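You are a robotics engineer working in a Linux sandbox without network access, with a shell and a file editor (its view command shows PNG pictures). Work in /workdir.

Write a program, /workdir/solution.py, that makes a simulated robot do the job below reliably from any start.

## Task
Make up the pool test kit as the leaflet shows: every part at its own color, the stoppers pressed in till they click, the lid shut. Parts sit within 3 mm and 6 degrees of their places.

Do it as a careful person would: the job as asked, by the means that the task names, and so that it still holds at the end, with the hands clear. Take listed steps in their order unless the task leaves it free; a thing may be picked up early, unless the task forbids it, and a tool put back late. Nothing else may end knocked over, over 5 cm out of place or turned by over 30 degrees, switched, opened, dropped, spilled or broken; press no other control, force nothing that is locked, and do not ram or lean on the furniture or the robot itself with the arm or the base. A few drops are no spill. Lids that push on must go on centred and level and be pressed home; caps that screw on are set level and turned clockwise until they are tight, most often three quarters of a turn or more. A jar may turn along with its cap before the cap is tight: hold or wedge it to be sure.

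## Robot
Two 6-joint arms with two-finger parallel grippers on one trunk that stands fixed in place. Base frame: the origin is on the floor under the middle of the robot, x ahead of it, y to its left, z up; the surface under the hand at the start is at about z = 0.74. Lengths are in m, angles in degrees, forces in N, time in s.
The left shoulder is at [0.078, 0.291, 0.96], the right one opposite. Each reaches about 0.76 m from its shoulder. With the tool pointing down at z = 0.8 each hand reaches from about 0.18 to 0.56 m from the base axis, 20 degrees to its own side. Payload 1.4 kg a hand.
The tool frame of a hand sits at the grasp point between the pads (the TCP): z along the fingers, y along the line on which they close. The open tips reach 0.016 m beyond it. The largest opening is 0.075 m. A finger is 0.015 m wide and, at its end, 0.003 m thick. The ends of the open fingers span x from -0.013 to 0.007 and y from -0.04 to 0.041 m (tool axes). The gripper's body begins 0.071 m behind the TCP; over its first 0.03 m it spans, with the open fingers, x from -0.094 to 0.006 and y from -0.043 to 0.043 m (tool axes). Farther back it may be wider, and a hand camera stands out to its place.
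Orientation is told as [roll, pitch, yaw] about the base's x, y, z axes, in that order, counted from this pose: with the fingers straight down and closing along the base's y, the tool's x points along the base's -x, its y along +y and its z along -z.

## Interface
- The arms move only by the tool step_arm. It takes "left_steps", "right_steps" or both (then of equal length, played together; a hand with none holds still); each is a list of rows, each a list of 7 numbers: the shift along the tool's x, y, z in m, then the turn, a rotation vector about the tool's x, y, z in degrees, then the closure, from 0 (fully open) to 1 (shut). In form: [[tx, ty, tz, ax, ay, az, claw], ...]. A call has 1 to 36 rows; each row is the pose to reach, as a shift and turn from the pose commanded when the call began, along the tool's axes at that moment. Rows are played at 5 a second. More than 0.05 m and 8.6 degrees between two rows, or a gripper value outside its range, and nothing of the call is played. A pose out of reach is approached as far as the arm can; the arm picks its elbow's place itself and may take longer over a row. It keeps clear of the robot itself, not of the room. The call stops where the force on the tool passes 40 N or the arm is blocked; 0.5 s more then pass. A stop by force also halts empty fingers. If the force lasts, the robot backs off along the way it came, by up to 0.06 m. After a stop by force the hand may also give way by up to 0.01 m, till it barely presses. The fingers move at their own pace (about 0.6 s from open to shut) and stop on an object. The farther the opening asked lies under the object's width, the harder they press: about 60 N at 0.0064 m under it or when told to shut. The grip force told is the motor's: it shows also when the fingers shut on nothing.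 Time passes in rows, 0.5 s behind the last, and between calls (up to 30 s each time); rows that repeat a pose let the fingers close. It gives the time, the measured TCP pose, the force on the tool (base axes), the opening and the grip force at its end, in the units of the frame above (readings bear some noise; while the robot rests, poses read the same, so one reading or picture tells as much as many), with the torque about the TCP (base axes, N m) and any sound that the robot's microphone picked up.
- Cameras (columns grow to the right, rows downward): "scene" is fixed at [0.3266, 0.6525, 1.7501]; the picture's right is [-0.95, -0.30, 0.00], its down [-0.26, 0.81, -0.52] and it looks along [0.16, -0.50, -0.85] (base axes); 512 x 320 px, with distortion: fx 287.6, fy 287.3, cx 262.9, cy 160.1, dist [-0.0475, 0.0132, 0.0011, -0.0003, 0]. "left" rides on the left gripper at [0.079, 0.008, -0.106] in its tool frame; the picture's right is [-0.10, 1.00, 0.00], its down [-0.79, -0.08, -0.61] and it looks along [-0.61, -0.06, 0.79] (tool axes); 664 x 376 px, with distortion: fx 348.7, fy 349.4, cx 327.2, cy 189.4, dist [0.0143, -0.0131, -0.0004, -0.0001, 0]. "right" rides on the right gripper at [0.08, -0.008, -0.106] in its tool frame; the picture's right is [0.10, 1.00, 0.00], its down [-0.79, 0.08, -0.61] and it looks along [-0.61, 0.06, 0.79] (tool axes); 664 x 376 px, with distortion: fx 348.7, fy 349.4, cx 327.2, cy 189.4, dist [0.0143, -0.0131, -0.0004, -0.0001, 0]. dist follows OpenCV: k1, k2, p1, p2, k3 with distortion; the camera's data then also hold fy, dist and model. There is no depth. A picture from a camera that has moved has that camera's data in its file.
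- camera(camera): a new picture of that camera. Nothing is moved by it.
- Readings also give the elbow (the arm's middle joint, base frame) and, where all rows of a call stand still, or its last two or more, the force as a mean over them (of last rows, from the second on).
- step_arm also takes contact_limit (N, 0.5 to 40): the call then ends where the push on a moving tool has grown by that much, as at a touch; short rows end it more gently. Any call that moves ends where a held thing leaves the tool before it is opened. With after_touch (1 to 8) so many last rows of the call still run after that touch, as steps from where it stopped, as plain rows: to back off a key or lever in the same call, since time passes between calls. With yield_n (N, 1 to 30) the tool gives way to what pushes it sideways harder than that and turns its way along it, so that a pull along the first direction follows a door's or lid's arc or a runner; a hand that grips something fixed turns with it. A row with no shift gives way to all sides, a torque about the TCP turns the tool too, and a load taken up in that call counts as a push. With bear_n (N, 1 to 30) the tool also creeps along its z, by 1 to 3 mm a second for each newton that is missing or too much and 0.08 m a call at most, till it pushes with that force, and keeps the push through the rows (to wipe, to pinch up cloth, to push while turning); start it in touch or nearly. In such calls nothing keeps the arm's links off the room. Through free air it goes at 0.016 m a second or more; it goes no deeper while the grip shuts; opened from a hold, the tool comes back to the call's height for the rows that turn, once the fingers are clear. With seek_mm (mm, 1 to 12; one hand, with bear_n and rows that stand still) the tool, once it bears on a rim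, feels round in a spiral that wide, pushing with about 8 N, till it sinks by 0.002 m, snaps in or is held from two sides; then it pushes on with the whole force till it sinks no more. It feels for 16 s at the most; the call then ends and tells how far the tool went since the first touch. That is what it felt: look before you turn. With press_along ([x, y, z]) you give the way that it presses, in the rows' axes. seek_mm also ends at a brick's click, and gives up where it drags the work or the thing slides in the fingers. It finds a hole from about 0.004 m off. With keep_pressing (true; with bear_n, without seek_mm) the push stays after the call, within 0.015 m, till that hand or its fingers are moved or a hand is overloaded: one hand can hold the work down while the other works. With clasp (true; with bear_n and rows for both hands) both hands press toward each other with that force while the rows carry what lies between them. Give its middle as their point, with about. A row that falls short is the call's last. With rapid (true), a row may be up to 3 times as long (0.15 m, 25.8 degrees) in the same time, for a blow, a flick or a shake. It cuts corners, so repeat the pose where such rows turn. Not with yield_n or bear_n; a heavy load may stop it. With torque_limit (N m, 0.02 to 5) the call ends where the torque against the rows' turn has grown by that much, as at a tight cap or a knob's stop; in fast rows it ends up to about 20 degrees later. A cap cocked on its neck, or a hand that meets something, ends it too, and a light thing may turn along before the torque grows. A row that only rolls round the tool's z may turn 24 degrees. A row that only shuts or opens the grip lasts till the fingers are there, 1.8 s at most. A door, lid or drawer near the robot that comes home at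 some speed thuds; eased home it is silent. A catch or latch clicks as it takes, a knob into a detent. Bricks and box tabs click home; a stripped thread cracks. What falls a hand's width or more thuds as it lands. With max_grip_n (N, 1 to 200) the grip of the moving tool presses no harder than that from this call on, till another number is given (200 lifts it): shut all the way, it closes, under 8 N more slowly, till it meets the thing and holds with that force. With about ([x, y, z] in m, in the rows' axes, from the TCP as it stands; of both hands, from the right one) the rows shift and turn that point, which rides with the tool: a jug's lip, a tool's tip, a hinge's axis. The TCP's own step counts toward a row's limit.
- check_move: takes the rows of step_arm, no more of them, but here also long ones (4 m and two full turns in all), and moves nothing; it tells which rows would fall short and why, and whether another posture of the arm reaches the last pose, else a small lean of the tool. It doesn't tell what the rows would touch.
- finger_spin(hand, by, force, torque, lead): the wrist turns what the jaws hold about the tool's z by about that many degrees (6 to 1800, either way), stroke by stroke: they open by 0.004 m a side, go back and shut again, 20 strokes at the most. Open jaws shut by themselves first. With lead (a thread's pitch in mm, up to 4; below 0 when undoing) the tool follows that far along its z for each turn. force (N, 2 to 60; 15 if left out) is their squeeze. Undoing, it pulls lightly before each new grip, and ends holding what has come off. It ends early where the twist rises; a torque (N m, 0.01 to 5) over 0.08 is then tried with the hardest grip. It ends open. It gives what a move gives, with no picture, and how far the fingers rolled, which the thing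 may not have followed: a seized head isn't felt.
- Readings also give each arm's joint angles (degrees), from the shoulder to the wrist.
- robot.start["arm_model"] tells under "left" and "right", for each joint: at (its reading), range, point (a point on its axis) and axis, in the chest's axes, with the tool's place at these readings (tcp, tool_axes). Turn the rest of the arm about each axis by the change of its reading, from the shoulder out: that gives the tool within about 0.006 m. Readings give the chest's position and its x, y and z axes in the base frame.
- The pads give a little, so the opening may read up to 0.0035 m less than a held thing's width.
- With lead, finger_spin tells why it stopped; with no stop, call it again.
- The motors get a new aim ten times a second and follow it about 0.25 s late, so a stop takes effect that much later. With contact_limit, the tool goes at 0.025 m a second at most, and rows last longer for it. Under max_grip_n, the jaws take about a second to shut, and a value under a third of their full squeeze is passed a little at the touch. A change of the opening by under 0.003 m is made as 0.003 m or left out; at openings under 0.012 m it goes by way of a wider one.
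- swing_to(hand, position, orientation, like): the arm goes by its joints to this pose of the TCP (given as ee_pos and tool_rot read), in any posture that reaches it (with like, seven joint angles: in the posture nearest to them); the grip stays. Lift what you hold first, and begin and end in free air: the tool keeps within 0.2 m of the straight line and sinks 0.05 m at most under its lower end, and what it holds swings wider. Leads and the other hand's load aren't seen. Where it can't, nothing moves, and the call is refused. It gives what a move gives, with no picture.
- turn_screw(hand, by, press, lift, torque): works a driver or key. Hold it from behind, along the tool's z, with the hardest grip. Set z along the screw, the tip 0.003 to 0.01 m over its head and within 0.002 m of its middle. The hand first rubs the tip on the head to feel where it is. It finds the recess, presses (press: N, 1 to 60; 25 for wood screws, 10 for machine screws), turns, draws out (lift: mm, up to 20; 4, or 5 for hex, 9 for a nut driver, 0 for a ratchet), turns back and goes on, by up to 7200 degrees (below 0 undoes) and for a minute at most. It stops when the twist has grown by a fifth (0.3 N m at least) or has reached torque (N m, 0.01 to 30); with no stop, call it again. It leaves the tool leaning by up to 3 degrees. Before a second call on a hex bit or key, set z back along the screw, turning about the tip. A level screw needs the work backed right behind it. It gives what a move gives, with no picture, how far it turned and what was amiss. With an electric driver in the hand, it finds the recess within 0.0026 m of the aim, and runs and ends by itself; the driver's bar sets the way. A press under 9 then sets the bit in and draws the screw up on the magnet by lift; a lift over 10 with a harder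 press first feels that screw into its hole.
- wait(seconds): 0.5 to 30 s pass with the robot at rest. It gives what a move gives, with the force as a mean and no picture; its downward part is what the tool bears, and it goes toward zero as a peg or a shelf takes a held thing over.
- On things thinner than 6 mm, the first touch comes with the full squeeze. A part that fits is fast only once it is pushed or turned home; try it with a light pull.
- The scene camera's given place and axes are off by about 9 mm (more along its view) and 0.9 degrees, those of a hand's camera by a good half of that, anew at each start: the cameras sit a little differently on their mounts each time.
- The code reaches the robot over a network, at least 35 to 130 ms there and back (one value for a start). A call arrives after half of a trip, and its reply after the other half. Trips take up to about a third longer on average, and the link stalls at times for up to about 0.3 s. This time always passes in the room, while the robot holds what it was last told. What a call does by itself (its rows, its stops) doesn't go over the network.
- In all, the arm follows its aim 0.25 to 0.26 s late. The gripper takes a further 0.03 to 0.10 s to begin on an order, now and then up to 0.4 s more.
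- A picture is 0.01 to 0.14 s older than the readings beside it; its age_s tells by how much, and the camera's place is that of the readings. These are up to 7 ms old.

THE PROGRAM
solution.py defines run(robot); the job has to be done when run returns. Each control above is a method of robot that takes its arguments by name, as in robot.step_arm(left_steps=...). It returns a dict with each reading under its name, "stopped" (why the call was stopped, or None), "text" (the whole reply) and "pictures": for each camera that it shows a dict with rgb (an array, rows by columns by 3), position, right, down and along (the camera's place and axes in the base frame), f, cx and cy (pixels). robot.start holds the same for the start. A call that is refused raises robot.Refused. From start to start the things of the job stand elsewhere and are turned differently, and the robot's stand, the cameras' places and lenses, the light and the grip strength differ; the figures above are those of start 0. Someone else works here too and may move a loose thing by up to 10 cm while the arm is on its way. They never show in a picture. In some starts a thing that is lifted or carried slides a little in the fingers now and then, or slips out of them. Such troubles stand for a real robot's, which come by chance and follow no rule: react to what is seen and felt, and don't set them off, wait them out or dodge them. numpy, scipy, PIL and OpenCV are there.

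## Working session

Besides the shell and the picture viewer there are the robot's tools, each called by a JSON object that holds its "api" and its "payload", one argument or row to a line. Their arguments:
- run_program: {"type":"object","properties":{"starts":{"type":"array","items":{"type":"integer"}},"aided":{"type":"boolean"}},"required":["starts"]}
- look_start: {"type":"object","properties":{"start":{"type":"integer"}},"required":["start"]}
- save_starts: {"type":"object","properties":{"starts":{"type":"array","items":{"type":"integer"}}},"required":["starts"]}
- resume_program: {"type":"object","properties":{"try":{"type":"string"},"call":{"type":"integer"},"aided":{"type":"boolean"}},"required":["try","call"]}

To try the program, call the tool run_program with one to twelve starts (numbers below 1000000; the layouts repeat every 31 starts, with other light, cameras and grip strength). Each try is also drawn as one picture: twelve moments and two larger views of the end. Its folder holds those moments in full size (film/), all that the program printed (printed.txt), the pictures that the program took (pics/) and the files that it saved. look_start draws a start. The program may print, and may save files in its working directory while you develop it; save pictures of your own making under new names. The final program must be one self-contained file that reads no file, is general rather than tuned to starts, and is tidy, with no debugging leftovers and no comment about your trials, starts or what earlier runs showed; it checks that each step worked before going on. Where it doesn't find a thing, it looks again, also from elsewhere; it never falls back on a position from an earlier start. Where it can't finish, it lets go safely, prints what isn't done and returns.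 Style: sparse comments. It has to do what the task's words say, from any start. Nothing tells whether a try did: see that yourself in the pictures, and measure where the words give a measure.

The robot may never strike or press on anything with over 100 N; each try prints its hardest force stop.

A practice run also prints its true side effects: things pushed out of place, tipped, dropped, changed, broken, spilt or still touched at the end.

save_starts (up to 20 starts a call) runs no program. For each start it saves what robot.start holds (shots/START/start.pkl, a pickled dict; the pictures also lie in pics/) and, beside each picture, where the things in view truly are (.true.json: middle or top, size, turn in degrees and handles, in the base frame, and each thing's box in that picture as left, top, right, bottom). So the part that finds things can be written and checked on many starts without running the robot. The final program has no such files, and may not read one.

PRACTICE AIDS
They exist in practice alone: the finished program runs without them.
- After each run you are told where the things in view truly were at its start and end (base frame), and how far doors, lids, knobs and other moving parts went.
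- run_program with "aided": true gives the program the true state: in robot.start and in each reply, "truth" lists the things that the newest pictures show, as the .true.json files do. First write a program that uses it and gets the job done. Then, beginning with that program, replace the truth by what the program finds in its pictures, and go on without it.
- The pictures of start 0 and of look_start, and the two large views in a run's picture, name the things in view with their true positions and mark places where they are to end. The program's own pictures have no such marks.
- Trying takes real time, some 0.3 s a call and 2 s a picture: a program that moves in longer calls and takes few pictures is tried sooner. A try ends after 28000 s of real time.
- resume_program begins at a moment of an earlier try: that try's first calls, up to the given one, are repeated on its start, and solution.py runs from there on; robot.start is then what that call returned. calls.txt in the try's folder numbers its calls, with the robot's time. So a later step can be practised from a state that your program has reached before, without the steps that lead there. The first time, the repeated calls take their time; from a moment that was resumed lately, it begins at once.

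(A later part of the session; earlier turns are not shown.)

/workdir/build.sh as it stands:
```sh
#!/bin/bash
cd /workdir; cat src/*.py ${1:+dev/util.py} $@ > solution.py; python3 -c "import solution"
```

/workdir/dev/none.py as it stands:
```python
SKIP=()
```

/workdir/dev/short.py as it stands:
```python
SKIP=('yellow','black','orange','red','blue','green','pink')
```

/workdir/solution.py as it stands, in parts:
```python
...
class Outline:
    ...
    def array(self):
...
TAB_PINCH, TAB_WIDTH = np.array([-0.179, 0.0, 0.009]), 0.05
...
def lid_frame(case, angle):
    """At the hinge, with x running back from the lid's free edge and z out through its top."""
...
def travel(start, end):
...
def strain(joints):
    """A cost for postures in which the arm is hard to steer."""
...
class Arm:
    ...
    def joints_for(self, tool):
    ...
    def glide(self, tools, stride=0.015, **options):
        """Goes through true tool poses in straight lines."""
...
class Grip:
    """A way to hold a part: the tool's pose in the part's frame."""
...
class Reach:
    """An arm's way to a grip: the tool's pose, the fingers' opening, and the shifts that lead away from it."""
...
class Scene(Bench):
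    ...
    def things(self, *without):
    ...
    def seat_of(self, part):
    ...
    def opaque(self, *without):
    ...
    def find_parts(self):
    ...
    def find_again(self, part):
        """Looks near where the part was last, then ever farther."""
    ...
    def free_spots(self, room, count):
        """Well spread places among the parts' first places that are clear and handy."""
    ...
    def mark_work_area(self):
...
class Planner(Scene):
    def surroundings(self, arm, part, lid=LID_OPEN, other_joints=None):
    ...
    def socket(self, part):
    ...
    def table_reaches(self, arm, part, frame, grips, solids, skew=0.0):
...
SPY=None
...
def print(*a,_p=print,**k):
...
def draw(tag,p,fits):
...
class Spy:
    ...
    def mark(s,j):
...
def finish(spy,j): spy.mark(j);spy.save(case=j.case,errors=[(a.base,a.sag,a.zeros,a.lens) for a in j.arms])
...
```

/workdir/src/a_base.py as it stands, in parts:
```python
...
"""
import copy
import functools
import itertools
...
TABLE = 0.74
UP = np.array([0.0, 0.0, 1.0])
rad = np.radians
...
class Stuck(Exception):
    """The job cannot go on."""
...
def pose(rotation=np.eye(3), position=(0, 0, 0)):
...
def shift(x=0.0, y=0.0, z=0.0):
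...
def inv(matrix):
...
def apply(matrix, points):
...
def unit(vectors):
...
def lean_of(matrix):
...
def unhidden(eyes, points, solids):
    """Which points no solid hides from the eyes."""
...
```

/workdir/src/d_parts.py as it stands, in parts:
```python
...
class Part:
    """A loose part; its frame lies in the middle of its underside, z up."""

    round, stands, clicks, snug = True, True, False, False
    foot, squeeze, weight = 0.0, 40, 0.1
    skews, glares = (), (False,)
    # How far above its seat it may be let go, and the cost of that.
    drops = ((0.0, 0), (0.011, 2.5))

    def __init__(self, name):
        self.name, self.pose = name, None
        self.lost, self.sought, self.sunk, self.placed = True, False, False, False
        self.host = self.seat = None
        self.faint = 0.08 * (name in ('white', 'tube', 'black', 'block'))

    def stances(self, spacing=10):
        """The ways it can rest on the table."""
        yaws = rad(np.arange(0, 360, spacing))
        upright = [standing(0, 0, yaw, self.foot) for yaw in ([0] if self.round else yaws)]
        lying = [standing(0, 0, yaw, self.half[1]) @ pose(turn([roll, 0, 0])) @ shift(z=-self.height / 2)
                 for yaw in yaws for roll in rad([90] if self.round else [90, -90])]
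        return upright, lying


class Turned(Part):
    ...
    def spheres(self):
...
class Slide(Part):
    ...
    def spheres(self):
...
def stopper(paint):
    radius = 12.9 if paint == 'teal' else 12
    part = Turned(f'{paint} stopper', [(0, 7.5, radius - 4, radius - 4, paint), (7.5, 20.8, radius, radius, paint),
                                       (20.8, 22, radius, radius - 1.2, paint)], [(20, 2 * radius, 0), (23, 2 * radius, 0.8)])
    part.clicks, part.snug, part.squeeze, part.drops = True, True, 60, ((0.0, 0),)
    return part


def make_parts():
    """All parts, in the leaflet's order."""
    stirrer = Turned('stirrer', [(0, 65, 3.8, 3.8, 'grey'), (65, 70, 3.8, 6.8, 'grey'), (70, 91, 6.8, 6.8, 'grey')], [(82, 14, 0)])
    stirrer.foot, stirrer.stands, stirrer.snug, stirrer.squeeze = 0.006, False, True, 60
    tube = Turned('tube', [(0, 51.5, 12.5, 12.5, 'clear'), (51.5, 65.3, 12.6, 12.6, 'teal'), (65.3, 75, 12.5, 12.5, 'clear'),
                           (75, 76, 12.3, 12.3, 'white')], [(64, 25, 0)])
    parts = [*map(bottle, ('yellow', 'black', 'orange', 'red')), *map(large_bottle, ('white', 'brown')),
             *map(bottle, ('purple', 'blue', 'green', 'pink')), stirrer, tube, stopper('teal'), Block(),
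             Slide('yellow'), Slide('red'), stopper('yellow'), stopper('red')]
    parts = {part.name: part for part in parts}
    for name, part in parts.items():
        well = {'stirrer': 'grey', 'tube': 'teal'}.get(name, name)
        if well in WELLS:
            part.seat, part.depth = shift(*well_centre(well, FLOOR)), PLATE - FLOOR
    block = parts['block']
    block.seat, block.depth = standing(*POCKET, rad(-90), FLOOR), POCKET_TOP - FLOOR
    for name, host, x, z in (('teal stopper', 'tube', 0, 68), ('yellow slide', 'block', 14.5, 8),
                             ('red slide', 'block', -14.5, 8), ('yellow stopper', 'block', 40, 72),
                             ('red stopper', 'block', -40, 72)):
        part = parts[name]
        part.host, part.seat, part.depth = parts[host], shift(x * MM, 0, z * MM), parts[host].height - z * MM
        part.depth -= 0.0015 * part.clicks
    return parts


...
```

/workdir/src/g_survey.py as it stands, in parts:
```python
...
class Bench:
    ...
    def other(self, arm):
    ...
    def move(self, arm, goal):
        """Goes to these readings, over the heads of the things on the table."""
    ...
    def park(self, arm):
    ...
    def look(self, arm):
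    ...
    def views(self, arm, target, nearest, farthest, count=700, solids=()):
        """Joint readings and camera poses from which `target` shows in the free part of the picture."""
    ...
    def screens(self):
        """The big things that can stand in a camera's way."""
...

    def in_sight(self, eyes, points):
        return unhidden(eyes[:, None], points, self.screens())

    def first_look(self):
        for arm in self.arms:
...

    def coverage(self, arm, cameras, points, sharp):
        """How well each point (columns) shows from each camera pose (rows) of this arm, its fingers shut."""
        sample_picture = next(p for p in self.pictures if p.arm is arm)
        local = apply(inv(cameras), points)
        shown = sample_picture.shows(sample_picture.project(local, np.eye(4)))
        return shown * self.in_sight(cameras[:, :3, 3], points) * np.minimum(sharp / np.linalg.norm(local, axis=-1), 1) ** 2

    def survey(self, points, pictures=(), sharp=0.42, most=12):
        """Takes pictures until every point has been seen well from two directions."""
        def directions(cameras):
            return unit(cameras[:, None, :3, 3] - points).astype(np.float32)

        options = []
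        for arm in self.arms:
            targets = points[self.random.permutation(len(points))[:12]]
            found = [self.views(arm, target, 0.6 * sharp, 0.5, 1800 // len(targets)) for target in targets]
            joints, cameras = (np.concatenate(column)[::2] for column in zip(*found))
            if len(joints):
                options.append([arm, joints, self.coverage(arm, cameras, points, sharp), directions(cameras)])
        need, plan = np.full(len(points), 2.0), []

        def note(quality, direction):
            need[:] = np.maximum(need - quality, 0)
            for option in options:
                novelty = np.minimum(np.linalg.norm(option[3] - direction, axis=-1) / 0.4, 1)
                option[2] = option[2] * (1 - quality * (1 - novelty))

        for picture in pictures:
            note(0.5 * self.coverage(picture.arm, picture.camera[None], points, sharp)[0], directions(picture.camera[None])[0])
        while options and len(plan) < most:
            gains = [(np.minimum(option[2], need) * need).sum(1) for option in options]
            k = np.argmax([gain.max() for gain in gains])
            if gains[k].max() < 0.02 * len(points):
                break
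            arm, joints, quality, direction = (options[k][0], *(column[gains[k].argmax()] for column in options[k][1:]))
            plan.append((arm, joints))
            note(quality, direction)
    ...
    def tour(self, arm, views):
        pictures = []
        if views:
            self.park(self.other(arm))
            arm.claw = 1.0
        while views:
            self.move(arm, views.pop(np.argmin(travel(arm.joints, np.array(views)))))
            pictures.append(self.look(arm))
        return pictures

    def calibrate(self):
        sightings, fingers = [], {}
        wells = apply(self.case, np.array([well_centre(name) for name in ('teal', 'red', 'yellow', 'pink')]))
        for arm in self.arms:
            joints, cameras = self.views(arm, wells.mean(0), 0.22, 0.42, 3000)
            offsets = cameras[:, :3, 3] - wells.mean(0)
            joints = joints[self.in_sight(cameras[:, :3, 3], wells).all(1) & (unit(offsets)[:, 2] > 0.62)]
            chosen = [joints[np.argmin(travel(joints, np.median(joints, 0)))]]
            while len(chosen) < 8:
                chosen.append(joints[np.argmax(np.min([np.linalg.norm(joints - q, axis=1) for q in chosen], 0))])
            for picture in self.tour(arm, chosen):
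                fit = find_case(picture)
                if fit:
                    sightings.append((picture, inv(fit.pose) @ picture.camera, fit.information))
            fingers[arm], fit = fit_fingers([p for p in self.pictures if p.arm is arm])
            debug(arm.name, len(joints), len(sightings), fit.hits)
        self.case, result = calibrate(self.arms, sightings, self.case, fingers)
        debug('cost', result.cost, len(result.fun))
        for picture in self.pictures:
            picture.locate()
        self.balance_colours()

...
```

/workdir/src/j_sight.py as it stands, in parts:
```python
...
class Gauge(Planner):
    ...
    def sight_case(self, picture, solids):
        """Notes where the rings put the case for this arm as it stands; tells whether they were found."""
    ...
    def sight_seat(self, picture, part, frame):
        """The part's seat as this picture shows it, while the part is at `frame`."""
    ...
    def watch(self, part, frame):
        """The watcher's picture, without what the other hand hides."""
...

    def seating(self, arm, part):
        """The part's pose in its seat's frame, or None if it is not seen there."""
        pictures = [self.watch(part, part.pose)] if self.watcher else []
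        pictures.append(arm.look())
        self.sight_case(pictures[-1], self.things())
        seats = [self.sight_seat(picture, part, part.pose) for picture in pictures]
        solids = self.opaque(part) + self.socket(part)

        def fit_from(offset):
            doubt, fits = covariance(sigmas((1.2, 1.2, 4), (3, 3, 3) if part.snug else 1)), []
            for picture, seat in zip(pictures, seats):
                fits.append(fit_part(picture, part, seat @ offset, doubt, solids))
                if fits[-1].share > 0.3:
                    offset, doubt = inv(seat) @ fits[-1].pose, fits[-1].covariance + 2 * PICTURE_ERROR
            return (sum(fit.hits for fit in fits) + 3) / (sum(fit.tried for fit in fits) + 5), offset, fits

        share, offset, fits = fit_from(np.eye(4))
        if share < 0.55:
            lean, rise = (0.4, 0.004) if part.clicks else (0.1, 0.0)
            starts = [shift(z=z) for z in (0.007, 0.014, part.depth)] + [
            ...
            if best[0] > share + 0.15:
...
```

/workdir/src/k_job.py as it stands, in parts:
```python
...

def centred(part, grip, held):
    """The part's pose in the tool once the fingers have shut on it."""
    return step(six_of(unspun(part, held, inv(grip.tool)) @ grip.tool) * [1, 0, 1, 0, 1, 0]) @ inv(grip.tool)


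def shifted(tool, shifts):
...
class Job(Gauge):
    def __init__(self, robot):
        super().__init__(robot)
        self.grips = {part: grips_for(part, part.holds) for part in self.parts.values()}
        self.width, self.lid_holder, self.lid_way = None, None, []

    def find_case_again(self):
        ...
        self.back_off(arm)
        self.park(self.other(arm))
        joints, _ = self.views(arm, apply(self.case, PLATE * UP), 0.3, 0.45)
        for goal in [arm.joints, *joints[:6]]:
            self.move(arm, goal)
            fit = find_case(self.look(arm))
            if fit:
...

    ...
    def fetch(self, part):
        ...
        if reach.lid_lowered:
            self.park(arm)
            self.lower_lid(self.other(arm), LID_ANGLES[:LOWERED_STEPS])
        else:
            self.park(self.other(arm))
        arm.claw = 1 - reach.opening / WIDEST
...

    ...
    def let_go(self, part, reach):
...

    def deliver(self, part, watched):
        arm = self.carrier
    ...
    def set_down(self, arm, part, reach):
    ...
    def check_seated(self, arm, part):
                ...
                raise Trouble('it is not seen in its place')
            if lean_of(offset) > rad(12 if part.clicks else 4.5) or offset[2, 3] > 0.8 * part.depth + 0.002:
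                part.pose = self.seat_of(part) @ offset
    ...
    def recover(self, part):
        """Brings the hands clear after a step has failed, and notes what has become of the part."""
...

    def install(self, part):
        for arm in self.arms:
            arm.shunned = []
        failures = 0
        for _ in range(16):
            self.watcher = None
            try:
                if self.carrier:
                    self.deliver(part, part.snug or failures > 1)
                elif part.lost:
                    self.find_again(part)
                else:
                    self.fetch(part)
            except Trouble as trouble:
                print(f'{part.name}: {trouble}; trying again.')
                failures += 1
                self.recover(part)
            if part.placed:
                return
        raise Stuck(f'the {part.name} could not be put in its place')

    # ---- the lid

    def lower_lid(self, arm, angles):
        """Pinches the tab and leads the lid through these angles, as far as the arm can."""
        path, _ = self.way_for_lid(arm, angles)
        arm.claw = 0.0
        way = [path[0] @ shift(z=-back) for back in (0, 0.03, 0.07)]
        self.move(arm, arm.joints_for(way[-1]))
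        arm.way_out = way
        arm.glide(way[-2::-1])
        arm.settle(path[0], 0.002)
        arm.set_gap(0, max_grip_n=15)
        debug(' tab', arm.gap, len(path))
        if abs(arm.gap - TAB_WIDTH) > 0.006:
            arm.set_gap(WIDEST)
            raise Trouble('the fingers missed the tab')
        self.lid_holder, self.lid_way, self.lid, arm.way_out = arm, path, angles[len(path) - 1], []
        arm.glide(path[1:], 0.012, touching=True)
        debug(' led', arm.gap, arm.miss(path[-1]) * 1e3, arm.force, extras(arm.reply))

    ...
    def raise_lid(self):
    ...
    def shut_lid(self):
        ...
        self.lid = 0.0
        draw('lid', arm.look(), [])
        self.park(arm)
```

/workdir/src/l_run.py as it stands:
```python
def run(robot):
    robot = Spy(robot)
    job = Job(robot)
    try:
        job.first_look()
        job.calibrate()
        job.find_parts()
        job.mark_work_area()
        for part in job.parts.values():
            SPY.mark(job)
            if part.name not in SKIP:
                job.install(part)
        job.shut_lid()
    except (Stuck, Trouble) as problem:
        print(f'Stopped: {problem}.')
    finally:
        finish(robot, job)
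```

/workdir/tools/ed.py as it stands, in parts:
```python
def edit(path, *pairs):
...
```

```bash
cd /workdir; grep -E "REL|held|seen|stirrer right|stirrer left|dab" runs/025_*/debug.txt | cut -c1-170 | head -120
```

```text
[82 4s] stirrer right tilt 30.0 0.014 lid False open 0.038
[85 4s]  seen 0.782 61 [-0.26 -0.34  0.4  -4.94 -2.47 -0.02]
[88 4s]  seen 0.776 59 [ 1.67 -1.38 -0.32  8.48  5.89 -0.11]
[92 4s]  held 0.753 73 -0.077 [  1.56   0.7    1.12   9.11 -10.29  -2.44] true [0.482, -0.167, 0.895] tilt 0 z [0.849, 0.941]
[96 5s]  held 0.67 65 0.251 [-0.73  0.28 -0.44  7.84  5.8  -2.26] true [0.49, 0.01, 0.835] tilt 1 z [0.789, 0.882]
[99 5s]  held 0.649 63 0.282 [ 1.13  0.23  0.9   5.3  -6.71 -1.51] true [0.491, 0.011, 0.821] tilt 1 z [0.775, 0.867]
[100 5s]  dab (0, 0) [ 0.96  1.89 -7.81] [-0.1 -0.1  0.4]
[105 5s] REL plain 0.024 true [0.491, 0.01, 0.79] tilt 0 z [0.744, 0.836]
[108 6s] stirrer right tilt 30.0 0.014 lid False open 0.038
[111 7s]  seen 0.792 57 [ 0.27 -2.24  0.77  2.03  3.92 -0.1 ]
[114 7s]  seen 0.611 44 [-2.13  0.92  0.3   0.5  -0.37 -0.08]
[118 7s]  held 0.691 67 0.074 [ 1.13  0.6   0.24  7.18 -9.28 -1.92] true [0.489, 0.008, 0.898] tilt 1 z [0.851, 0.944]
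[122 7s]  held 0.67 65 0.31 [-0.39  0.52 -0.04  9.63  2.27 -2.74] true [0.493, 0.011, 0.835] tilt 1 z [0.789, 0.881]
[125 8s]  held 0.67 65 0.248 [-0.14  0.46  0.    8.64  1.49 -2.46] true [0.491, 0.01, 0.818] tilt 0 z [0.772, 0.864]
[126 8s]  dab (0, 0) [ 6.1   4.89 -0.18] [2.1 0.7 4. ]
[127 8s]  dab (0, 0) [-0.23 -1.75 -9.54] [-0.3  1.1  0.2]
[133 8s] REL soft 0.024 true [0.487, 0.01, 0.79] tilt 5 z [0.744, 0.837]
[136 9s] stirrer right tilt 30.0 0.014 lid False open 0.038
[139 10s]  seen 0.528 38 [  0.75  -1.51   0.25 -40.91 -43.96  -0.04]
[142 10s]  seen 0.528 38 [-2.52  0.41  1.35 -2.46 -5.43  0.37]
[146 10s]  held 0.691 67 0.347 [  0.17  -0.64  -0.58 -11.93  -7.01   3.42] true [0.485, 0.008, 0.896] tilt 4 z [0.85, 0.943]
[150 10s]  held 0.67 65 0.485 [  0.94  -0.22  -1.73  -2.26 -13.24   0.58] true [0.487, 0.009, 0.835] tilt 2 z [0.789, 0.881]
[153 11s]  held 0.619 60 0.39 [-0.49 -0.39 -1.5  -5.81 -3.65  1.61] true [0.486, 0.007, 0.822] tilt 1 z [0.775, 0.868]
[154 11s]  dab (0, 0) [ 0.15  0.24 -7.14] [-0.7  0.1  0.8]
[159 11s] REL high 0.024 true [0.488, 0.007, 0.79] tilt 4 z [0.743, 0.837]
[162 12s] stirrer right tilt 30.0 0.014 lid False open 0.038
[165 13s]  seen 0.542 39 [ -0.93  -1.01   0.84 -14.75  -7.72  -0.24]
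[168 13s]  seen 0.639 46 [-4.6  -3.57 -0.19 14.63 -9.82  1.62]
[173 13s]  held 0.629 61 0.173 [ -0.08  -2.13   0.1  -22.21  -2.74   5.39] true [0.487, 0.007, 0.893] tilt 4 z [0.846, 0.939]
[177 13s]  held 0.68 66 0.273 [ -0.59  -1.78  -0.63 -13.82  -1.5    2.67] true [0.493, 0.013, 0.835] tilt 2 z [0.789, 0.882]
[180 14s]  held 0.608 59 0.246 [  1.72  -1.65  -0.74 -14.98 -14.99   3.32] true [0.492, 0.011, 0.82] tilt 2 z [0.774, 0.867]
[181 14s]  dab (0, 0) [ 4.72  2.53 -0.69] [1.7 2.  3.5]
[182 14s]  dab (0, 0) [ 3.5   2.13 -0.94] [1.7 0.8 4.1]
[183 14s]  dab (-1.7, 0) [-0.98 -0.14 -7.54] [1.6 0.8 1.4]
[189 14s] REL slow 0.024 true [0.491, 0.01, 0.79] tilt 0 z [0.744, 0.836]
[192 15s] stirrer right tilt 30.0 0.014 lid False open 0.038
[195 16s]  seen 0.708 51 [-0.5  -0.01  0.71 -4.66  2.46 -0.11]
[198 16s]  seen 0.75 54 [-1.49 -1.27  0.47  5.61  1.74 -0.29]
[202 16s]  held 0.67 65 0.255 [  2.14  -0.69   0.34  -6.24 -16.84   1.57] true [0.489, 0.009, 0.897] tilt 0 z [0.851, 0.943]
[206 16s]  held 0.619 60 0.352 [-0.47 -0.52  0.12 -0.81  0.69 -0.05] true [0.491, 0.01, 0.836] tilt 1 z [0.79, 0.882]
[209 17s]  held 0.567 55 0.298 [-0.17 -0.54  0.32 -2.73 -1.12  0.55] true [0.49, 0.009, 0.818] tilt 0 z [0.772, 0.864]
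[210 17s]  dab (0, 0) [ 4.5   4.15 -0.51] [1.2 0.6 3.6]
[211 17s]  dab (0, 0) [ 0.23 -1.37 -9.6 ] [-0.9 -0.9  1.5]
[216 17s] REL plain 0.024 true [0.491, 0.01, 0.79] tilt 0 z [0.744, 0.836]
[219 18s] stirrer right tilt 30.0 0.014 lid False open 0.038
[222 19s]  seen 0.736 53 [-0.45 -0.49  0.6   0.48  0.75 -0.07]
[225 19s]  seen 0.569 41 [-1.13 -0.86  0.36  1.86  1.35 -0.07]
[229 19s]  held 0.701 68 0.213 [ 0.08  0.09 -0.03  1.68  0.06 -0.48] true [0.488, 0.007, 0.893] tilt 1 z [0.847, 0.939]
[233 19s]  held 0.732 71 0.418 [  1.42   0.33  -1.42   7.38 -15.56  -2.15] true [0.491, 0.01, 0.836] tilt 0 z [0.79, 0.882]
[236 20s]  held 0.619 60 0.234 [-0.79 -0.05 -1.05  0.5   0.68 -0.19] true [0.489, 0.009, 0.82] tilt 1 z [0.774, 0.866]
[237 20s]  dab (0, 0) [-0.17 -1.05 -9.7 ] [0.9 0.3 0.1]
[243 20s] REL soft 0.024 true [0.488, 0.006, 0.79] tilt 6 z [0.743, 0.837]
[246 21s] stirrer right tilt 30.0 0.014 lid False open 0.038
[249 21s]  seen 0.444 32 [ 1.85 -1.7  -0.03 -1.5   4.58 -0.18]
[252 22s]  seen 0.643 45 [-6.16 -3.59  0.37 49.88 14.24 -0.25]
[257 22s]  held 0.629 61 0.034 [  0.44  -2.1    0.48 -21.63  -3.21   5.29] true [0.489, 0.006, 0.897] tilt 6 z [0.85, 0.944]
[261 22s]  held 0.588 57 0.231 [  0.42  -1.66   0.72 -12.8   -3.24   2.63] true [0.493, 0.013, 0.834] tilt 4 z [0.788, 0.881]
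[264 23s]  held 0.588 57 0.21 [ -0.25  -1.91   0.84 -18.56   0.56   4.41] true [0.491, 0.012, 0.818] tilt 3 z [0.771, 0.864]
[265 23s]  dab (0, 0) [-0.59 -0.46 -0.21] [5.8 3.8 4.9]
[266 23s]  dab (0, 0) [ 1.05  1.94 -0.92] [1.9 0.9 5.7]
[267 23s]  dab (-1.7, 0) [-0.41 -0.9  -0.66] [-0.8 -0.5  3.5]
[268 23s]  dab (1.7, 0) [ -3.79  -3.35 -11.09] [-2.2 -1.8  0.1]
[273 23s] REL high 0.024 true [0.488, 0.007, 0.79] tilt 4 z [0.743, 0.837]
[276 24s] stirrer right tilt 30.0 0.014 lid False open 0.038
[279 24s]  seen 0.625 45 [-3.89 -2.9  -0.   20.22 -6.13 -0.19]
[282 25s]  seen 0.648 46 [-1.05 -0.44  0.3   3.35  0.61  0.28]
[286 25s]  held 0.66 64 0.014 [-0.53 -0.26 -0.57 -1.4   1.28  0.27] true [0.486, 0.005, 0.893] tilt 4 z [0.847, 0.94]
[290 25s]  held 0.588 57 0.347 [-0.31 -0.21  0.2  -0.36  0.68 -0.04] true [0.493, 0.012, 0.837] tilt 3 z [0.791, 0.884]
[293 25s]  held 0.619 60 0.174 [ 0.33 -0.07  0.12  2.81 -3.92 -0.98] true [0.492, 0.011, 0.821] tilt 3 z [0.775, 0.868]
[294 26s]  dab (0, 0) [ 1.11  1.78 -1.38] [2.9 1.7 5.5]
[295 26s]  dab (0, 0) [ -1.6   -2.42 -10.38] [0.2 0.  0. ]
[301 26s] REL slow 0.024 true [0.487, 0.006, 0.79] tilt 8 z [0.743, 0.837]
[304 27s] stirrer right tilt 30.0 0.014 lid False open 0.038
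[307 27s]  seen 0.486 35 [ 0.87 -1.51  0.42  7.92  5.34 -0.15]
[313 28s]  seen 0.403 29 [-1.29  2.77  0.12  5.9  18.02  0.52]
[317 28s]  held 0.691 67 0.425 [  1.06   0.87  -0.32   0.19 -12.92   1.02] true [0.486, 0.005, 0.896] tilt 7 z [0.849, 0.943]
[321 28s]  held 0.68 66 0.359 [-0.22  0.82 -0.51  6.04 -0.07 -1.19] true [0.487, 0.006, 0.837] tilt 6 z [0.79, 0.883]
[324 28s]  held 0.536 52 0.326 [-0.08  0.76 -0.22  3.94 -2.2  -0.49] true [0.486, 0.007, 0.822] tilt 7 z [0.775, 0.868]
[325 29s]  dab (0, 0) [ 1.24 -0.92 -9.83] [5.9 3.1 0.4]
[330 29s] REL plain 0.024 true [0.487, 0.007, 0.79] tilt 7 z [0.743, 0.837]
[333 31s] stirrer right tilt 30.0 0.014 lid False open 0.038
[336 31s]  seen 0.486 35 [ 0.19 -2.28  0.42  0.43 -8.04 -0.2 ]
[339 31s]  seen 0.472 34 [-2.69  0.83  0.82  6.16  9.15  0.36]
[343 32s]  held 0.711 69 0.318 [-0.57  0.09 -0.22 -3.51 -0.27  1.36] true [0.488, 0.006, 0.899] tilt 7 z [0.852, 0.945]
[347 32s]  held 0.608 59 0.529 [-0.47  0.09 -0.07 -2.68  0.42  1.06] true [0.488, 0.007, 0.836] tilt 7 z [0.789, 0.883]
[350 32s]  held 0.577 56 0.301 [ 0.06  0.12 -0.34 -2.8  -1.25  1.14] true [0.488, 0.007, 0.821] tilt 7 z [0.775, 0.868]
[351 32s]  dab (0, 0) [ -0.74  -0.48 -10.71] [0.8 0.8 0.7]
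[357 32s] REL soft 0.024 true [0.487, 0.007, 0.79] tilt 7 z [0.743, 0.837]
[360 34s] stirrer right tilt 30.0 0.014 lid False open 0.038
[363 34s]  seen 0.528 38 [-0.74 -2.41  0.38  3.   -1.95 -0.02]
[366 34s]  seen 0.417 30 [-0.76  1.36  0.63  0.83 11.19  0.36]
[370 35s]  held 0.639 62 0.233 [-1.33 -0.15 -0.12 -8.85  3.31  2.89] true [0.488, 0.005, 0.897] tilt 7 z [0.85, 0.944]
[374 35s]  held 0.619 60 0.409 [-0.67 -0.05 -0.72 -3.46  0.7   1.14] true [0.491, 0.009, 0.834] tilt 7 z [0.787, 0.88]
[377 35s]  held 0.567 55 0.322 [-0.3  -0.05  0.14 -3.7  -0.74  1.22] true [0.487, 0.007, 0.819] tilt 7 z [0.772, 0.866]
[378 35s]  dab (0, 0) [-0.13 -0.27 -3.92] [-1.3 -0.5  2.2]
[379 35s]  dab (0, 0) [ 2.27  1.86 -0.64] [0.6 0.8 4.5]
[380 35s]  dab (-1.7, 0) [ 0.64 -1.39 -8.16] [-0.4  0.  -1.9]
[385 35s] REL high 0.024 true [0.487, 0.006, 0.79] tilt 8 z [0.743, 0.837]
[388 37s] stirrer right tilt 30.0 0.014 lid False open 0.038
[391 37s]  seen 0.472 34 [  2.35  -1.06   0.21 -11.26  -5.1   -0.16]
[394 37s]  seen 0.343 24 [-5.2   1.1  -0.34 27.01 23.04 -0.61]
[398 38s]  held 0.701 68 0.135 [-0.26  2.62  0.79 23.6   1.38 -5.44] true [0.488, 0.006, 0.895] tilt 7 z [0.848, 0.942]
[402 38s]  held 0.629 61 0.447 [ 0.26  2.66  0.23 25.49 -2.78 -6.09] true [0.486, 0.005, 0.834] tilt 7 z [0.788, 0.881]
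[405 38s]  held 0.588 57 0.38 [-0.24  2.64  0.5  24.93  2.41 -5.9 ] true [0.484, 0.005, 0.82] tilt 7 z [0.774, 0.867]
[406 38s]  dab (0, 0) [  1.41   0.58 -10.74] [0.  1.  1.4]
[412 38s] REL slow 0.024 true [0.487, 0.006, 0.79] tilt 8 z [0.743, 0.837]
[415 40s] stirrer right tilt 30.0 0.014 lid False open 0.038
[418 40s]  seen 0.458 33 [ 1.04 -1.17  0.27 -0.66  1.11 -0.07]
[421 40s]  seen 0.417 30 [-2.01  1.83  0.85 13.79 16.47 -0.17]
[425 41s]  held 0.701 68 0.468 [ 0.15  1.78  0.69 11.62 -4.28 -2.5 ] true [0.486, 0.005, 0.894] tilt 8 z [0.848, 0.941]
[429 41s]  held 0.66 64 0.446 [ 0.32  1.77  0.4  12.91 -4.6  -2.93] true [0.485, 0.004, 0.836] tilt 8 z [0.79, 0.883]
[432 41s]  held 0.588 57 0.221 [-0.37  1.71  0.65 15.35  3.3  -3.77] true [0.484, 0.004, 0.821] tilt 8 z [0.774, 0.867]
[433 41s]  dab (0, 0) [  1.14  -0.53 -11.04] [-1.3  0.4  2.2]
[438 41s] REL plain 0.024 true [0.487, 0.006, 0.79] tilt 8 z [0.743, 0.837]
[441 43s] stirrer right tilt 30.0 0.014 lid False open 0.038
[444 43s]  seen 0.528 38 [ 0.62 -1.86  0.17 -1.06  0.29 -0.1 ]
[447 43s]  seen 0.443 31 [-4.24 -0.35 -0.49 21.26 13.71  0.  ]
[451 43s]  held 0.701 68 0.456 [-1.95  1.96  0.41 13.77 10.98 -2.54] true [0.485, 0.004, 0.893] tilt 8 z [0.846, 0.94]
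[455 44s]  held 0.66 64 0.254 [-0.69  2.14 -0.83 24.29  2.82 -6.22] true [0.486, 0.005, 0.833] tilt 8 z [0.787, 0.88]
[458 44s]  held 0.567 55 0.303 [-1.47  1.96  0.24 18.69 11.1  -4.36] true [0.485, 0.003, 0.82] tilt 8 z [0.773, 0.867]
```

```bash
cd /workdir
ls runs/*/d*_lid.jpg; grep -h -E "not in the fingers|missed it" runs/02*/debug.txt | head; cat tools/ov.py | head -30; cat tools/ed.py; cat tools/lg.sh; cat tools/replay.py
```

```text
runs/022_start0/d1145_lid.jpg
runs/022_start7/d0892_lid.jpg
import sys,cv2,glob,numpy as np
from mont import mont
run=sys.argv[1];x0,y0,x1,y1=map(int,sys.argv[2].split(','));cols=int(sys.argv[3]);out=[]
for k in sys.argv[4:]:
    r=run
    if ':' in k: r,k=k.split(':')
    for f in sorted(glob.glob(f'/workdir/runs/{r}/d*{k}*.jpg'))[:1]:
        im=cv2.imread(f)[y0:y1,x0:x1].copy();s=min(1,1320/cols/im.shape[1]);im=cv2.resize(im,None,fx=s,fy=s,interpolation=cv2.INTER_AREA);cv2.putText(im,k,(2,14),0,.5,(0,0,255));out.append(im)
mont(out,'/workdir/v/m.png',cols)
def edit(path, *pairs):
    path='/workdir/'+path
    s=open(path).read()
    for a,b in pairs:
        if isinstance(a,tuple):
            i=s.index(a[0]); j=s.index(a[1],i) if a[1] else len(s); s=s[:i]+b+s[j:]
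        else:
            assert s.count(a)==1,(path,a,s.count(a)); s=s.replace(a,b)
    open(path,'w').write(s)
#!/bin/bash
# lg.sh run from to (line numbers)
f=/workdir/runs/$1/debug.txt; [ -f $f ] || f=/workdir/runs/$1/printed.txt
sed -n "$2,$3p" $f | sed -E 's/\[ +/[/g; s/ +/ /g; s/ [0-9]+s\]/]/; s/\{\}//; s/(\.[0-9])[0-9]([] ])/\1\2/g' | cut -c1-${4:-150}
import sys,pickle,types,importlib
sys.path.insert(0,'/workdir');sys.path.insert(0,'/workdir/tools')
import solution as S
from solution import *
from mont import mont
def load(run):
    L=pickle.load(open(f'/workdir/runs/{run}/log.pkl','rb'))
    robot=types.SimpleNamespace(start=L['start'])
    b=Bench(robot)
    if L.get('errors'):
        for a,e in zip(b.arms,L['errors']): a.base,a.sag,a.zeros,a.lens=e[:4]
    b.case=L.get('case')
    for e in L['log']:
        a=b.arms[e['h']=='right'];a.read(e['r']);d=dict(e['pic']);d['rgb']=cv2.imdecode(d['rgb'],1)
        p=Picture(d,a);p.n=e['n'];b.pictures.append(p)
    if b.case is not None: b.balance_colours()
    return b,L
def bgr(p): return np.ascontiguousarray(np.clip(p.rgb[...,::-1],0,255).astype(np.uint8))
def job(run,n=None):
    """Job as at the last mark <= n, and the run's pictures by call number."""
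    L=pickle.load(open(f'/workdir/runs/{run}/log.pkl','rb'))
    j=Job(types.SimpleNamespace(start=L['start']));ms=sorted(L['marks'])
    restore(j,pickle.loads(L['marks'][max([m for m in ms if m<=(n or 0)] or ms[:1])]));pics={}
    for e in L['log']:
        a=j.arms[e['h']=='right'];a.read(e['r']);d=dict(e['pic']);d['rgb']=cv2.imdecode(d['rgb'],1)
        pics[e['n']]=Picture(d,a);pics[e['n']].truth=e.get('truth')
    return j,pics,L
```

```bash
cd /workdir/tools; rm -f ../v/m.png; python3 ov.py 022_start0 0,0,1328,752 2 1145_lid 022_start7:0892_lid; cd ..; grep -n -i -E "trying again|Stopped" runs/02[123]*/printed.txt | cut -c1-140 | head -50
```

```text
runs/022_start0/printed.txt:229:stirrer: the stirrer did not go in; trying again.
runs/022_start0/printed.txt:256:stirrer: the stirrer did not go in; trying again.
runs/022_start0/printed.txt:283:stirrer: the stirrer did not go in; trying again.
runs/022_start0/printed.txt:310:stirrer: the stirrer did not go in; trying again.
runs/022_start0/printed.txt:337:stirrer: the stirrer did not go in; trying again.
runs/022_start0/printed.txt:364:stirrer: the stirrer did not go in; trying again.
runs/022_start0/printed.txt:391:stirrer: the stirrer did not go in; trying again.
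runs/022_start0/printed.txt:418:stirrer: the stirrer did not go in; trying again.
runs/022_start0/printed.txt:445:stirrer: the stirrer did not go in; trying again.
runs/022_start0/printed.txt:472:stirrer: the stirrer did not go in; trying again.
runs/022_start0/printed.txt:499:stirrer: the stirrer did not go in; trying again.
runs/022_start4/printed.txt:220:pink: the pink did not go in; trying again.
runs/022_start4/printed.txt:249:pink: the pink did not go in; trying again.
runs/022_start4/printed.txt:308:stirrer: the stirrer did not go in; trying again.
runs/022_start4/printed.txt:375:block: the block was not between the fingers; trying again.
runs/022_start4/printed.txt:383:block: the left arm was stopped: stopped in row 8 (left hand): the held thing left the tool; the commanded p
runs/022_start4/printed.txt:387:Stopped: no grip brings the block to its place.
runs/022_start7/printed.txt:156:blue: the fingers missed the blue; trying again.
runs/022_start7/printed.txt:164:blue: the fingers missed the blue; trying again.
runs/022_start7/printed.txt:172:blue: the fingers missed the blue; trying again.
runs/022_start7/printed.txt:246:tube: the tube was not where it had been; trying again.
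runs/022_start7/printed.txt:272:teal stopper: the teal stopper was not between the fingers; trying again.
runs/022_start7/printed.txt:303:block: the right arm was stopped: stopped in row 5 (right hand): the held thing left the tool; the commanded
runs/022_start7/printed.txt:402:yellow stopper: the yellow stopper did not go in; trying again.
runs/023_start0/printed.txt:1:stirrer: it sits askew; trying again.
runs/023_start0/printed.txt:2:block: it did not go in; trying again.
runs/023_start0/printed.txt:3:block: it did not go in; trying again.
runs/023_start0/printed.txt:4:yellow slide: it did not go in; trying again.
runs/023_start0/printed.txt:5:yellow slide: it did not go in; trying again.
runs/023_start0/printed.txt:6:yellow slide: it did not go in; trying again.
runs/023_start0/printed.txt:7:yellow slide: it did not go in; trying again.
runs/023_start0/printed.txt:8:yellow slide: it did not go in; trying again.
runs/023_start0/printed.txt:9:yellow slide: it did not go in; trying again.
runs/023_start0/printed.txt:10:yellow slide: it did not go in; trying again.
runs/023_start0/printed.txt:11:yellow slide: it did not go in; trying again.
runs/023_start0/printed.txt:12:yellow slide: it did not go in; trying again.
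runs/023_start0/printed.txt:13:yellow slide: it did not go in; trying again.
runs/023_start0/printed.txt:14:yellow slide: it did not go in; trying again.
runs/023_start0/printed.txt:15:yellow slide: it did not go in; trying again.
runs/023_start0/printed.txt:16:yellow slide: it did not go in; trying again.
runs/023_start0/printed.txt:17:yellow slide: it did not go in; trying again.
runs/023_start0/printed.txt:18:yellow slide: it did not go in; trying again.
runs/023_start0/printed.txt:19:Stopped: the yellow slide could not be put in its place.
runs/023_start4/printed.txt:1:white: the right arm was stopped: stopped in row 6 (right hand): the held thing left the tool; the commanded p
runs/023_start4/printed.txt:2:stirrer: out of the right arm's reach; trying again.
runs/023_start4/printed.txt:3:Stopped: no grip brings the stirrer to its place.
runs/023_start5/printed.txt:1:red stopper: it was not between the fingers; trying again.
runs/023_start5/printed.txt:2:Stopped: the right arm was stopped: out of reach.
```

View /workdir/runs/022_start7/film.png

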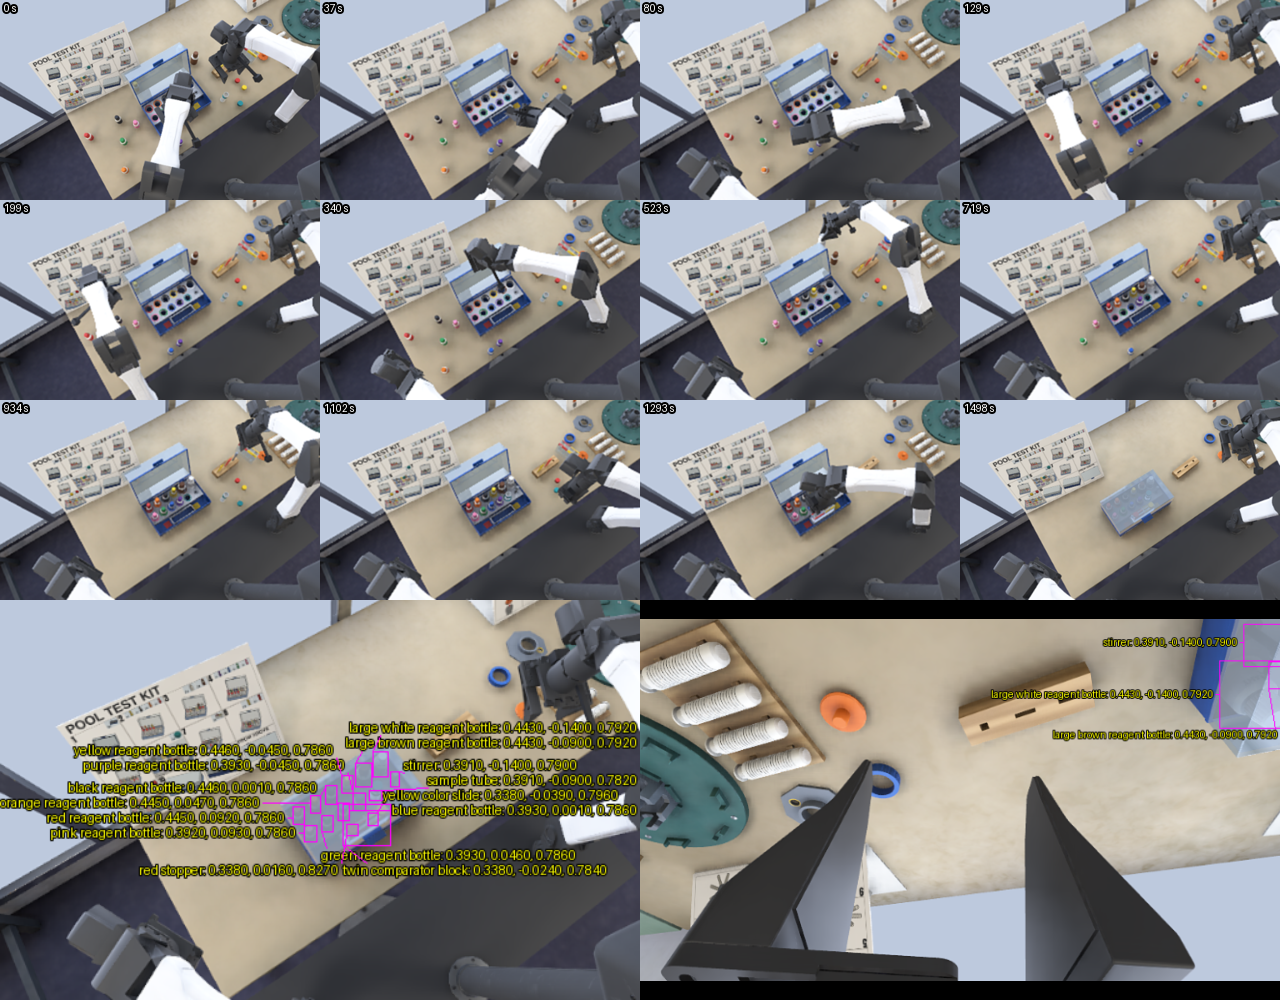

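View /workdir/v/m.png

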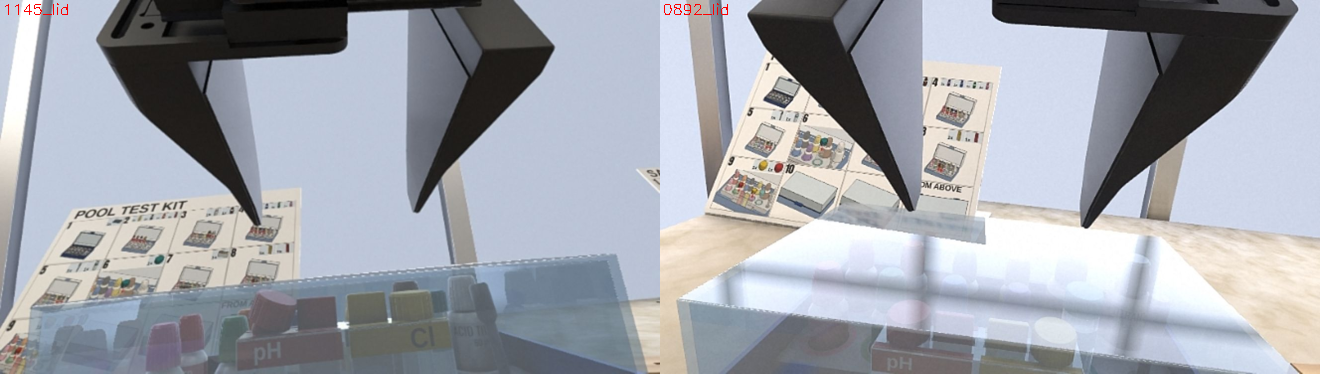

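```bash
cd /workdir/tools; cat > /tmp/e1.py <<'E'
from ed import edit
edit('src/d_parts.py',
("    foot, squeeze, weight = 0.0, 40, 0.1\n","    foot, squeeze, weight, most_lean = 0.0, 40, 0.1, rad(4.5)\n"),
("    part.clicks, part.snug, part.squeeze, part.drops = True, True, 60, ((0.0, 0),)\n",
 "    part.clicks, part.snug, part.squeeze, part.drops, part.most_lean = True, True, 60, ((0.0, 0),), rad(12)\n"),
("    stirrer.foot, stirrer.stands, stirrer.snug, stirrer.squeeze = 0.006, False, True, 60\n",
 "    stirrer.foot, stirrer.stands, stirrer.snug, stirrer.squeeze = 0.006, False, True, 60\n    stirrer.drops, stirrer.most_lean = ((0.0, 0),), rad(2.4)\n"))
edit('src/j_sight.py',
(('''    def seating(self, arm, part):''','''        solids = self.opaque(part) + self.socket(part)'''),
'''    def seating(self, arm, part):
        """The part's pose in its seat's frame as the hands see it now, or None if it is not seen there."""
        pictures = [self.watch(part, part.pose)] if self.watcher else []
        pictures.append(arm.look())
        self.sight_case(pictures[-1], self.things())
        return self.fit_in_seat(part, pictures, [self.sight_seat(picture, part, part.pose) for picture in pictures])

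    def inspect(self, part):
        """The same, from views chosen for it."""
        points = apply(self.seat_of(part), np.outer(np.linspace(0.55, 1, 4) * part.height, UP))
        pictures, seats = self.survey(points, sharp=0.19, most=3, screens=self.opaque(part)), []
        for picture in pictures:
            picture.arm.case_seen = None
            self.sight_case(picture, self.things())
            seats.append(self.sight_seat(picture, part, part.pose))
        return self.fit_in_seat(part, pictures, seats)

    def fit_in_seat(self, part, pictures, seats):
'''))
edit('src/g_survey.py',
('''    def in_sight(self, eyes, points):
        return unhidden(eyes[:, None], points, self.screens())

''',''),
('''    def coverage(self, arm, cameras, points, sharp):''','''    def coverage(self, arm, cameras, points, sharp, screens):'''),
('''        return shown * self.in_sight(cameras[:, :3, 3], points) * np.minimum(sharp / np.linalg.norm(local, axis=-1), 1) ** 2''',
'''        shown &= unhidden(cameras[:, None, :3, 3], points, screens or self.screens())
        return shown * np.minimum(sharp / np.linalg.norm(local, axis=-1), 1) ** 2'''),
('''sharp=0.42, most=12):''','''sharp=0.42, most=12, screens=None):'''),
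('''self.coverage(arm, cameras, points, sharp), directions''','''self.coverage(arm, cameras, points, sharp, screens), directions'''),
('''            note(0.5 * self.coverage(picture.arm, picture.camera[None], points, sharp)[0], directions(picture.camera[None])[0])''',
'''            camera = picture.camera[None]
            note(0.5 * self.coverage(picture.arm, camera, points, sharp, screens)[0], directions(camera)[0])'''),
('''            self.move(arm, views.pop(np.argmin(travel(arm.joints, np.array(views)))))
            pictures.append(self.look(arm))''','''            with contextlib.suppress(Trouble):
                self.move(arm, views.pop(np.argmin(travel(arm.joints, np.array(views)))))
            pictures.append(self.look(arm))'''),
('''            joints = joints[self.in_sight(cameras[:, :3, 3], wells).all(1) & (unit(offsets)[:, 2] > 0.62)]''',
'''            joints = joints[unhidden(cameras[:, None, :3, 3], wells, self.screens()).all(1) & (unit(offsets)[:, 2] > 0.62)]'''))
edit('src/a_base.py',('import copy\n','import contextlib\nimport copy\n'))
edit('src/k_job.py',
('''            if lean_of(offset) > rad(12 if part.clicks else 4.5) or''','''            if lean_of(offset) > part.most_lean or'''),
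(('''    def install(self, part):''','''    # ---- the lid'''),'''    def install(self, part):
        for arm in self.arms:
            arm.shunned = []
        self.part, failures = part, 0
        for _ in range(24):
            self.watcher = None
            try:
                if self.carrier:
                    self.deliver(part, part.snug or failures > 1)
                elif part.lost:
                    self.find_again(part)
                else:
                    self.fetch(part)
            except Trouble as trouble:
                print(f'{part.name}: {trouble}.')
                failures += 1
                with contextlib.suppress(Trouble):
                    self.recover(part)
            if part.placed or failures > MOST_FAILURES:
                break
        if not part.placed:
            raise Stuck(f'the {part.name} could not be put in its place')

    def keep_upright(self, part):
        """Sets a part in anew if later work has made it lean."""
        offset = self.inspect(part)
        if offset is not None and lean_of(offset) > part.most_lean:
            print(f'{part.name}: it has come to lean.')
            part.pose, part.placed = self.seat_of(part) @ offset, False
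            self.install(part)

    def put_down(self, part):
        arm, grips = self.carrier, [Grip(inv(self.held), self.width)]
        places = [spot @ stance for lying in (False, True) for spot in self.free_spots(part.height / 2 + 0.035, 5)
                  for stance in part.stances(30)[lying] if lying or part.stands]
        for place in places:
            reach, = self.table_reaches(arm, part, place, grips, self.surroundings(arm, part))
            if np.isfinite(reach.cost):
                self.approach(arm, reach)
                return self.set_down(arm, part, reach)
        for spot in self.free_spots(part.height / 2 + 0.035, 5):
            tool = pose(arm.tool()[:3, :3], spot[:3, 3] + 0.15 * UP)
            body = arm.spheres()
            low = shift(z=TABLE + 0.002 - (apply(tool, body[:, :3])[:, 2] - body[:, 3]).min()) @ tool
            if np.isfinite(strain(arm.joints_for(np.array([tool, low])))).all():
                self.move(arm, arm.joints_for(tool))
                arm.glide([low], 0.01)
                return self.let_go(part, Reach(opening=self.width + 0.02, empty=[0.08 * UP]))

    def withdraw(self):
        """Lets go of whatever the hands still hold and takes them clear."""
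        steps = [lambda: self.carrier and self.put_down(self.part), lambda: self.lid_holder and self.raise_lid()]
        for action in steps + [functools.partial(call, arm) for call in (self.back_off, self.park) for arm in self.arms]:
            with contextlib.suppress(Trouble):
                action()

'''),
('''        self.width, self.lid_holder, self.lid_way = None, None, []''','''        self.part, self.width, self.lid_holder, self.lid_way = None, None, None, []'''),
('''        self.park(self.other(arm))
        way = shifted(reach.tool, reach.laden)
        self.move(arm, arm.joints_for(way[-1]))
        arm.way_out = way
        if at_seat:''','''        self.approach(arm, reach)
        if at_seat:'''),
('''    def deliver(self, part, watched):''','''    def approach(self, arm, reach):
        self.park(self.other(arm))
        way = shifted(reach.tool, reach.laden)
        self.move(arm, arm.joints_for(way[-1]))
        arm.way_out = way

    def deliver(self, part, watched):'''),
('''

def centred(part''','''MOST_FAILURES = 5


def centred(part'''),
('''        draw('lid', arm.look(), [])
        self.park(arm)
''','''        self.park(arm)
        for picture in self.survey(apply(lid_frame(self.case, 0), TAB_PINCH + [[0, -0.025, 0], [0, 0.025, 0]]), sharp=0.2, most=3):
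            draw('lid', picture, [])
'''))
open('/workdir/src/l_run.py','w').write('''def run(robot):
    robot = Spy(robot)
    job = Job(robot)
    try:
        job.first_look()
        job.calibrate()
        job.find_parts()
        job.mark_work_area()
        for part in job.parts.values():
            SPY.mark(job)
            if part.name not in SKIP:
                job.install(part)
        SPY.mark(job)
        job.keep_upright(job.parts['stirrer'])
        job.shut_lid()
        print('The kit is made up and its lid is shut.')
    except (Stuck, Trouble) as problem:
        left = [part.name for part in job.parts.values() if not part.placed]
        print(f'Stopped: {problem}. Not done: {", ".join(left + ["the lid"])}.')
    finally:
        job.withdraw()
        finish(robot, job)


''')
E
python3 /tmp/e1.py 2>&1 | tail -3 || true; PYTHONPATH=. python3 /tmp/e1.py; cd ..; ./build.sh dev/short.py; grep -n "in_sight" solution.py
```

```text
  File "/tmp/e1.py", line 1, in <module>
    from ed import edit
ModuleNotFoundError: No module named 'ed'
```

```bash
cd /workdir; ./build.sh dev/none.py
```

```text
(no output)
```

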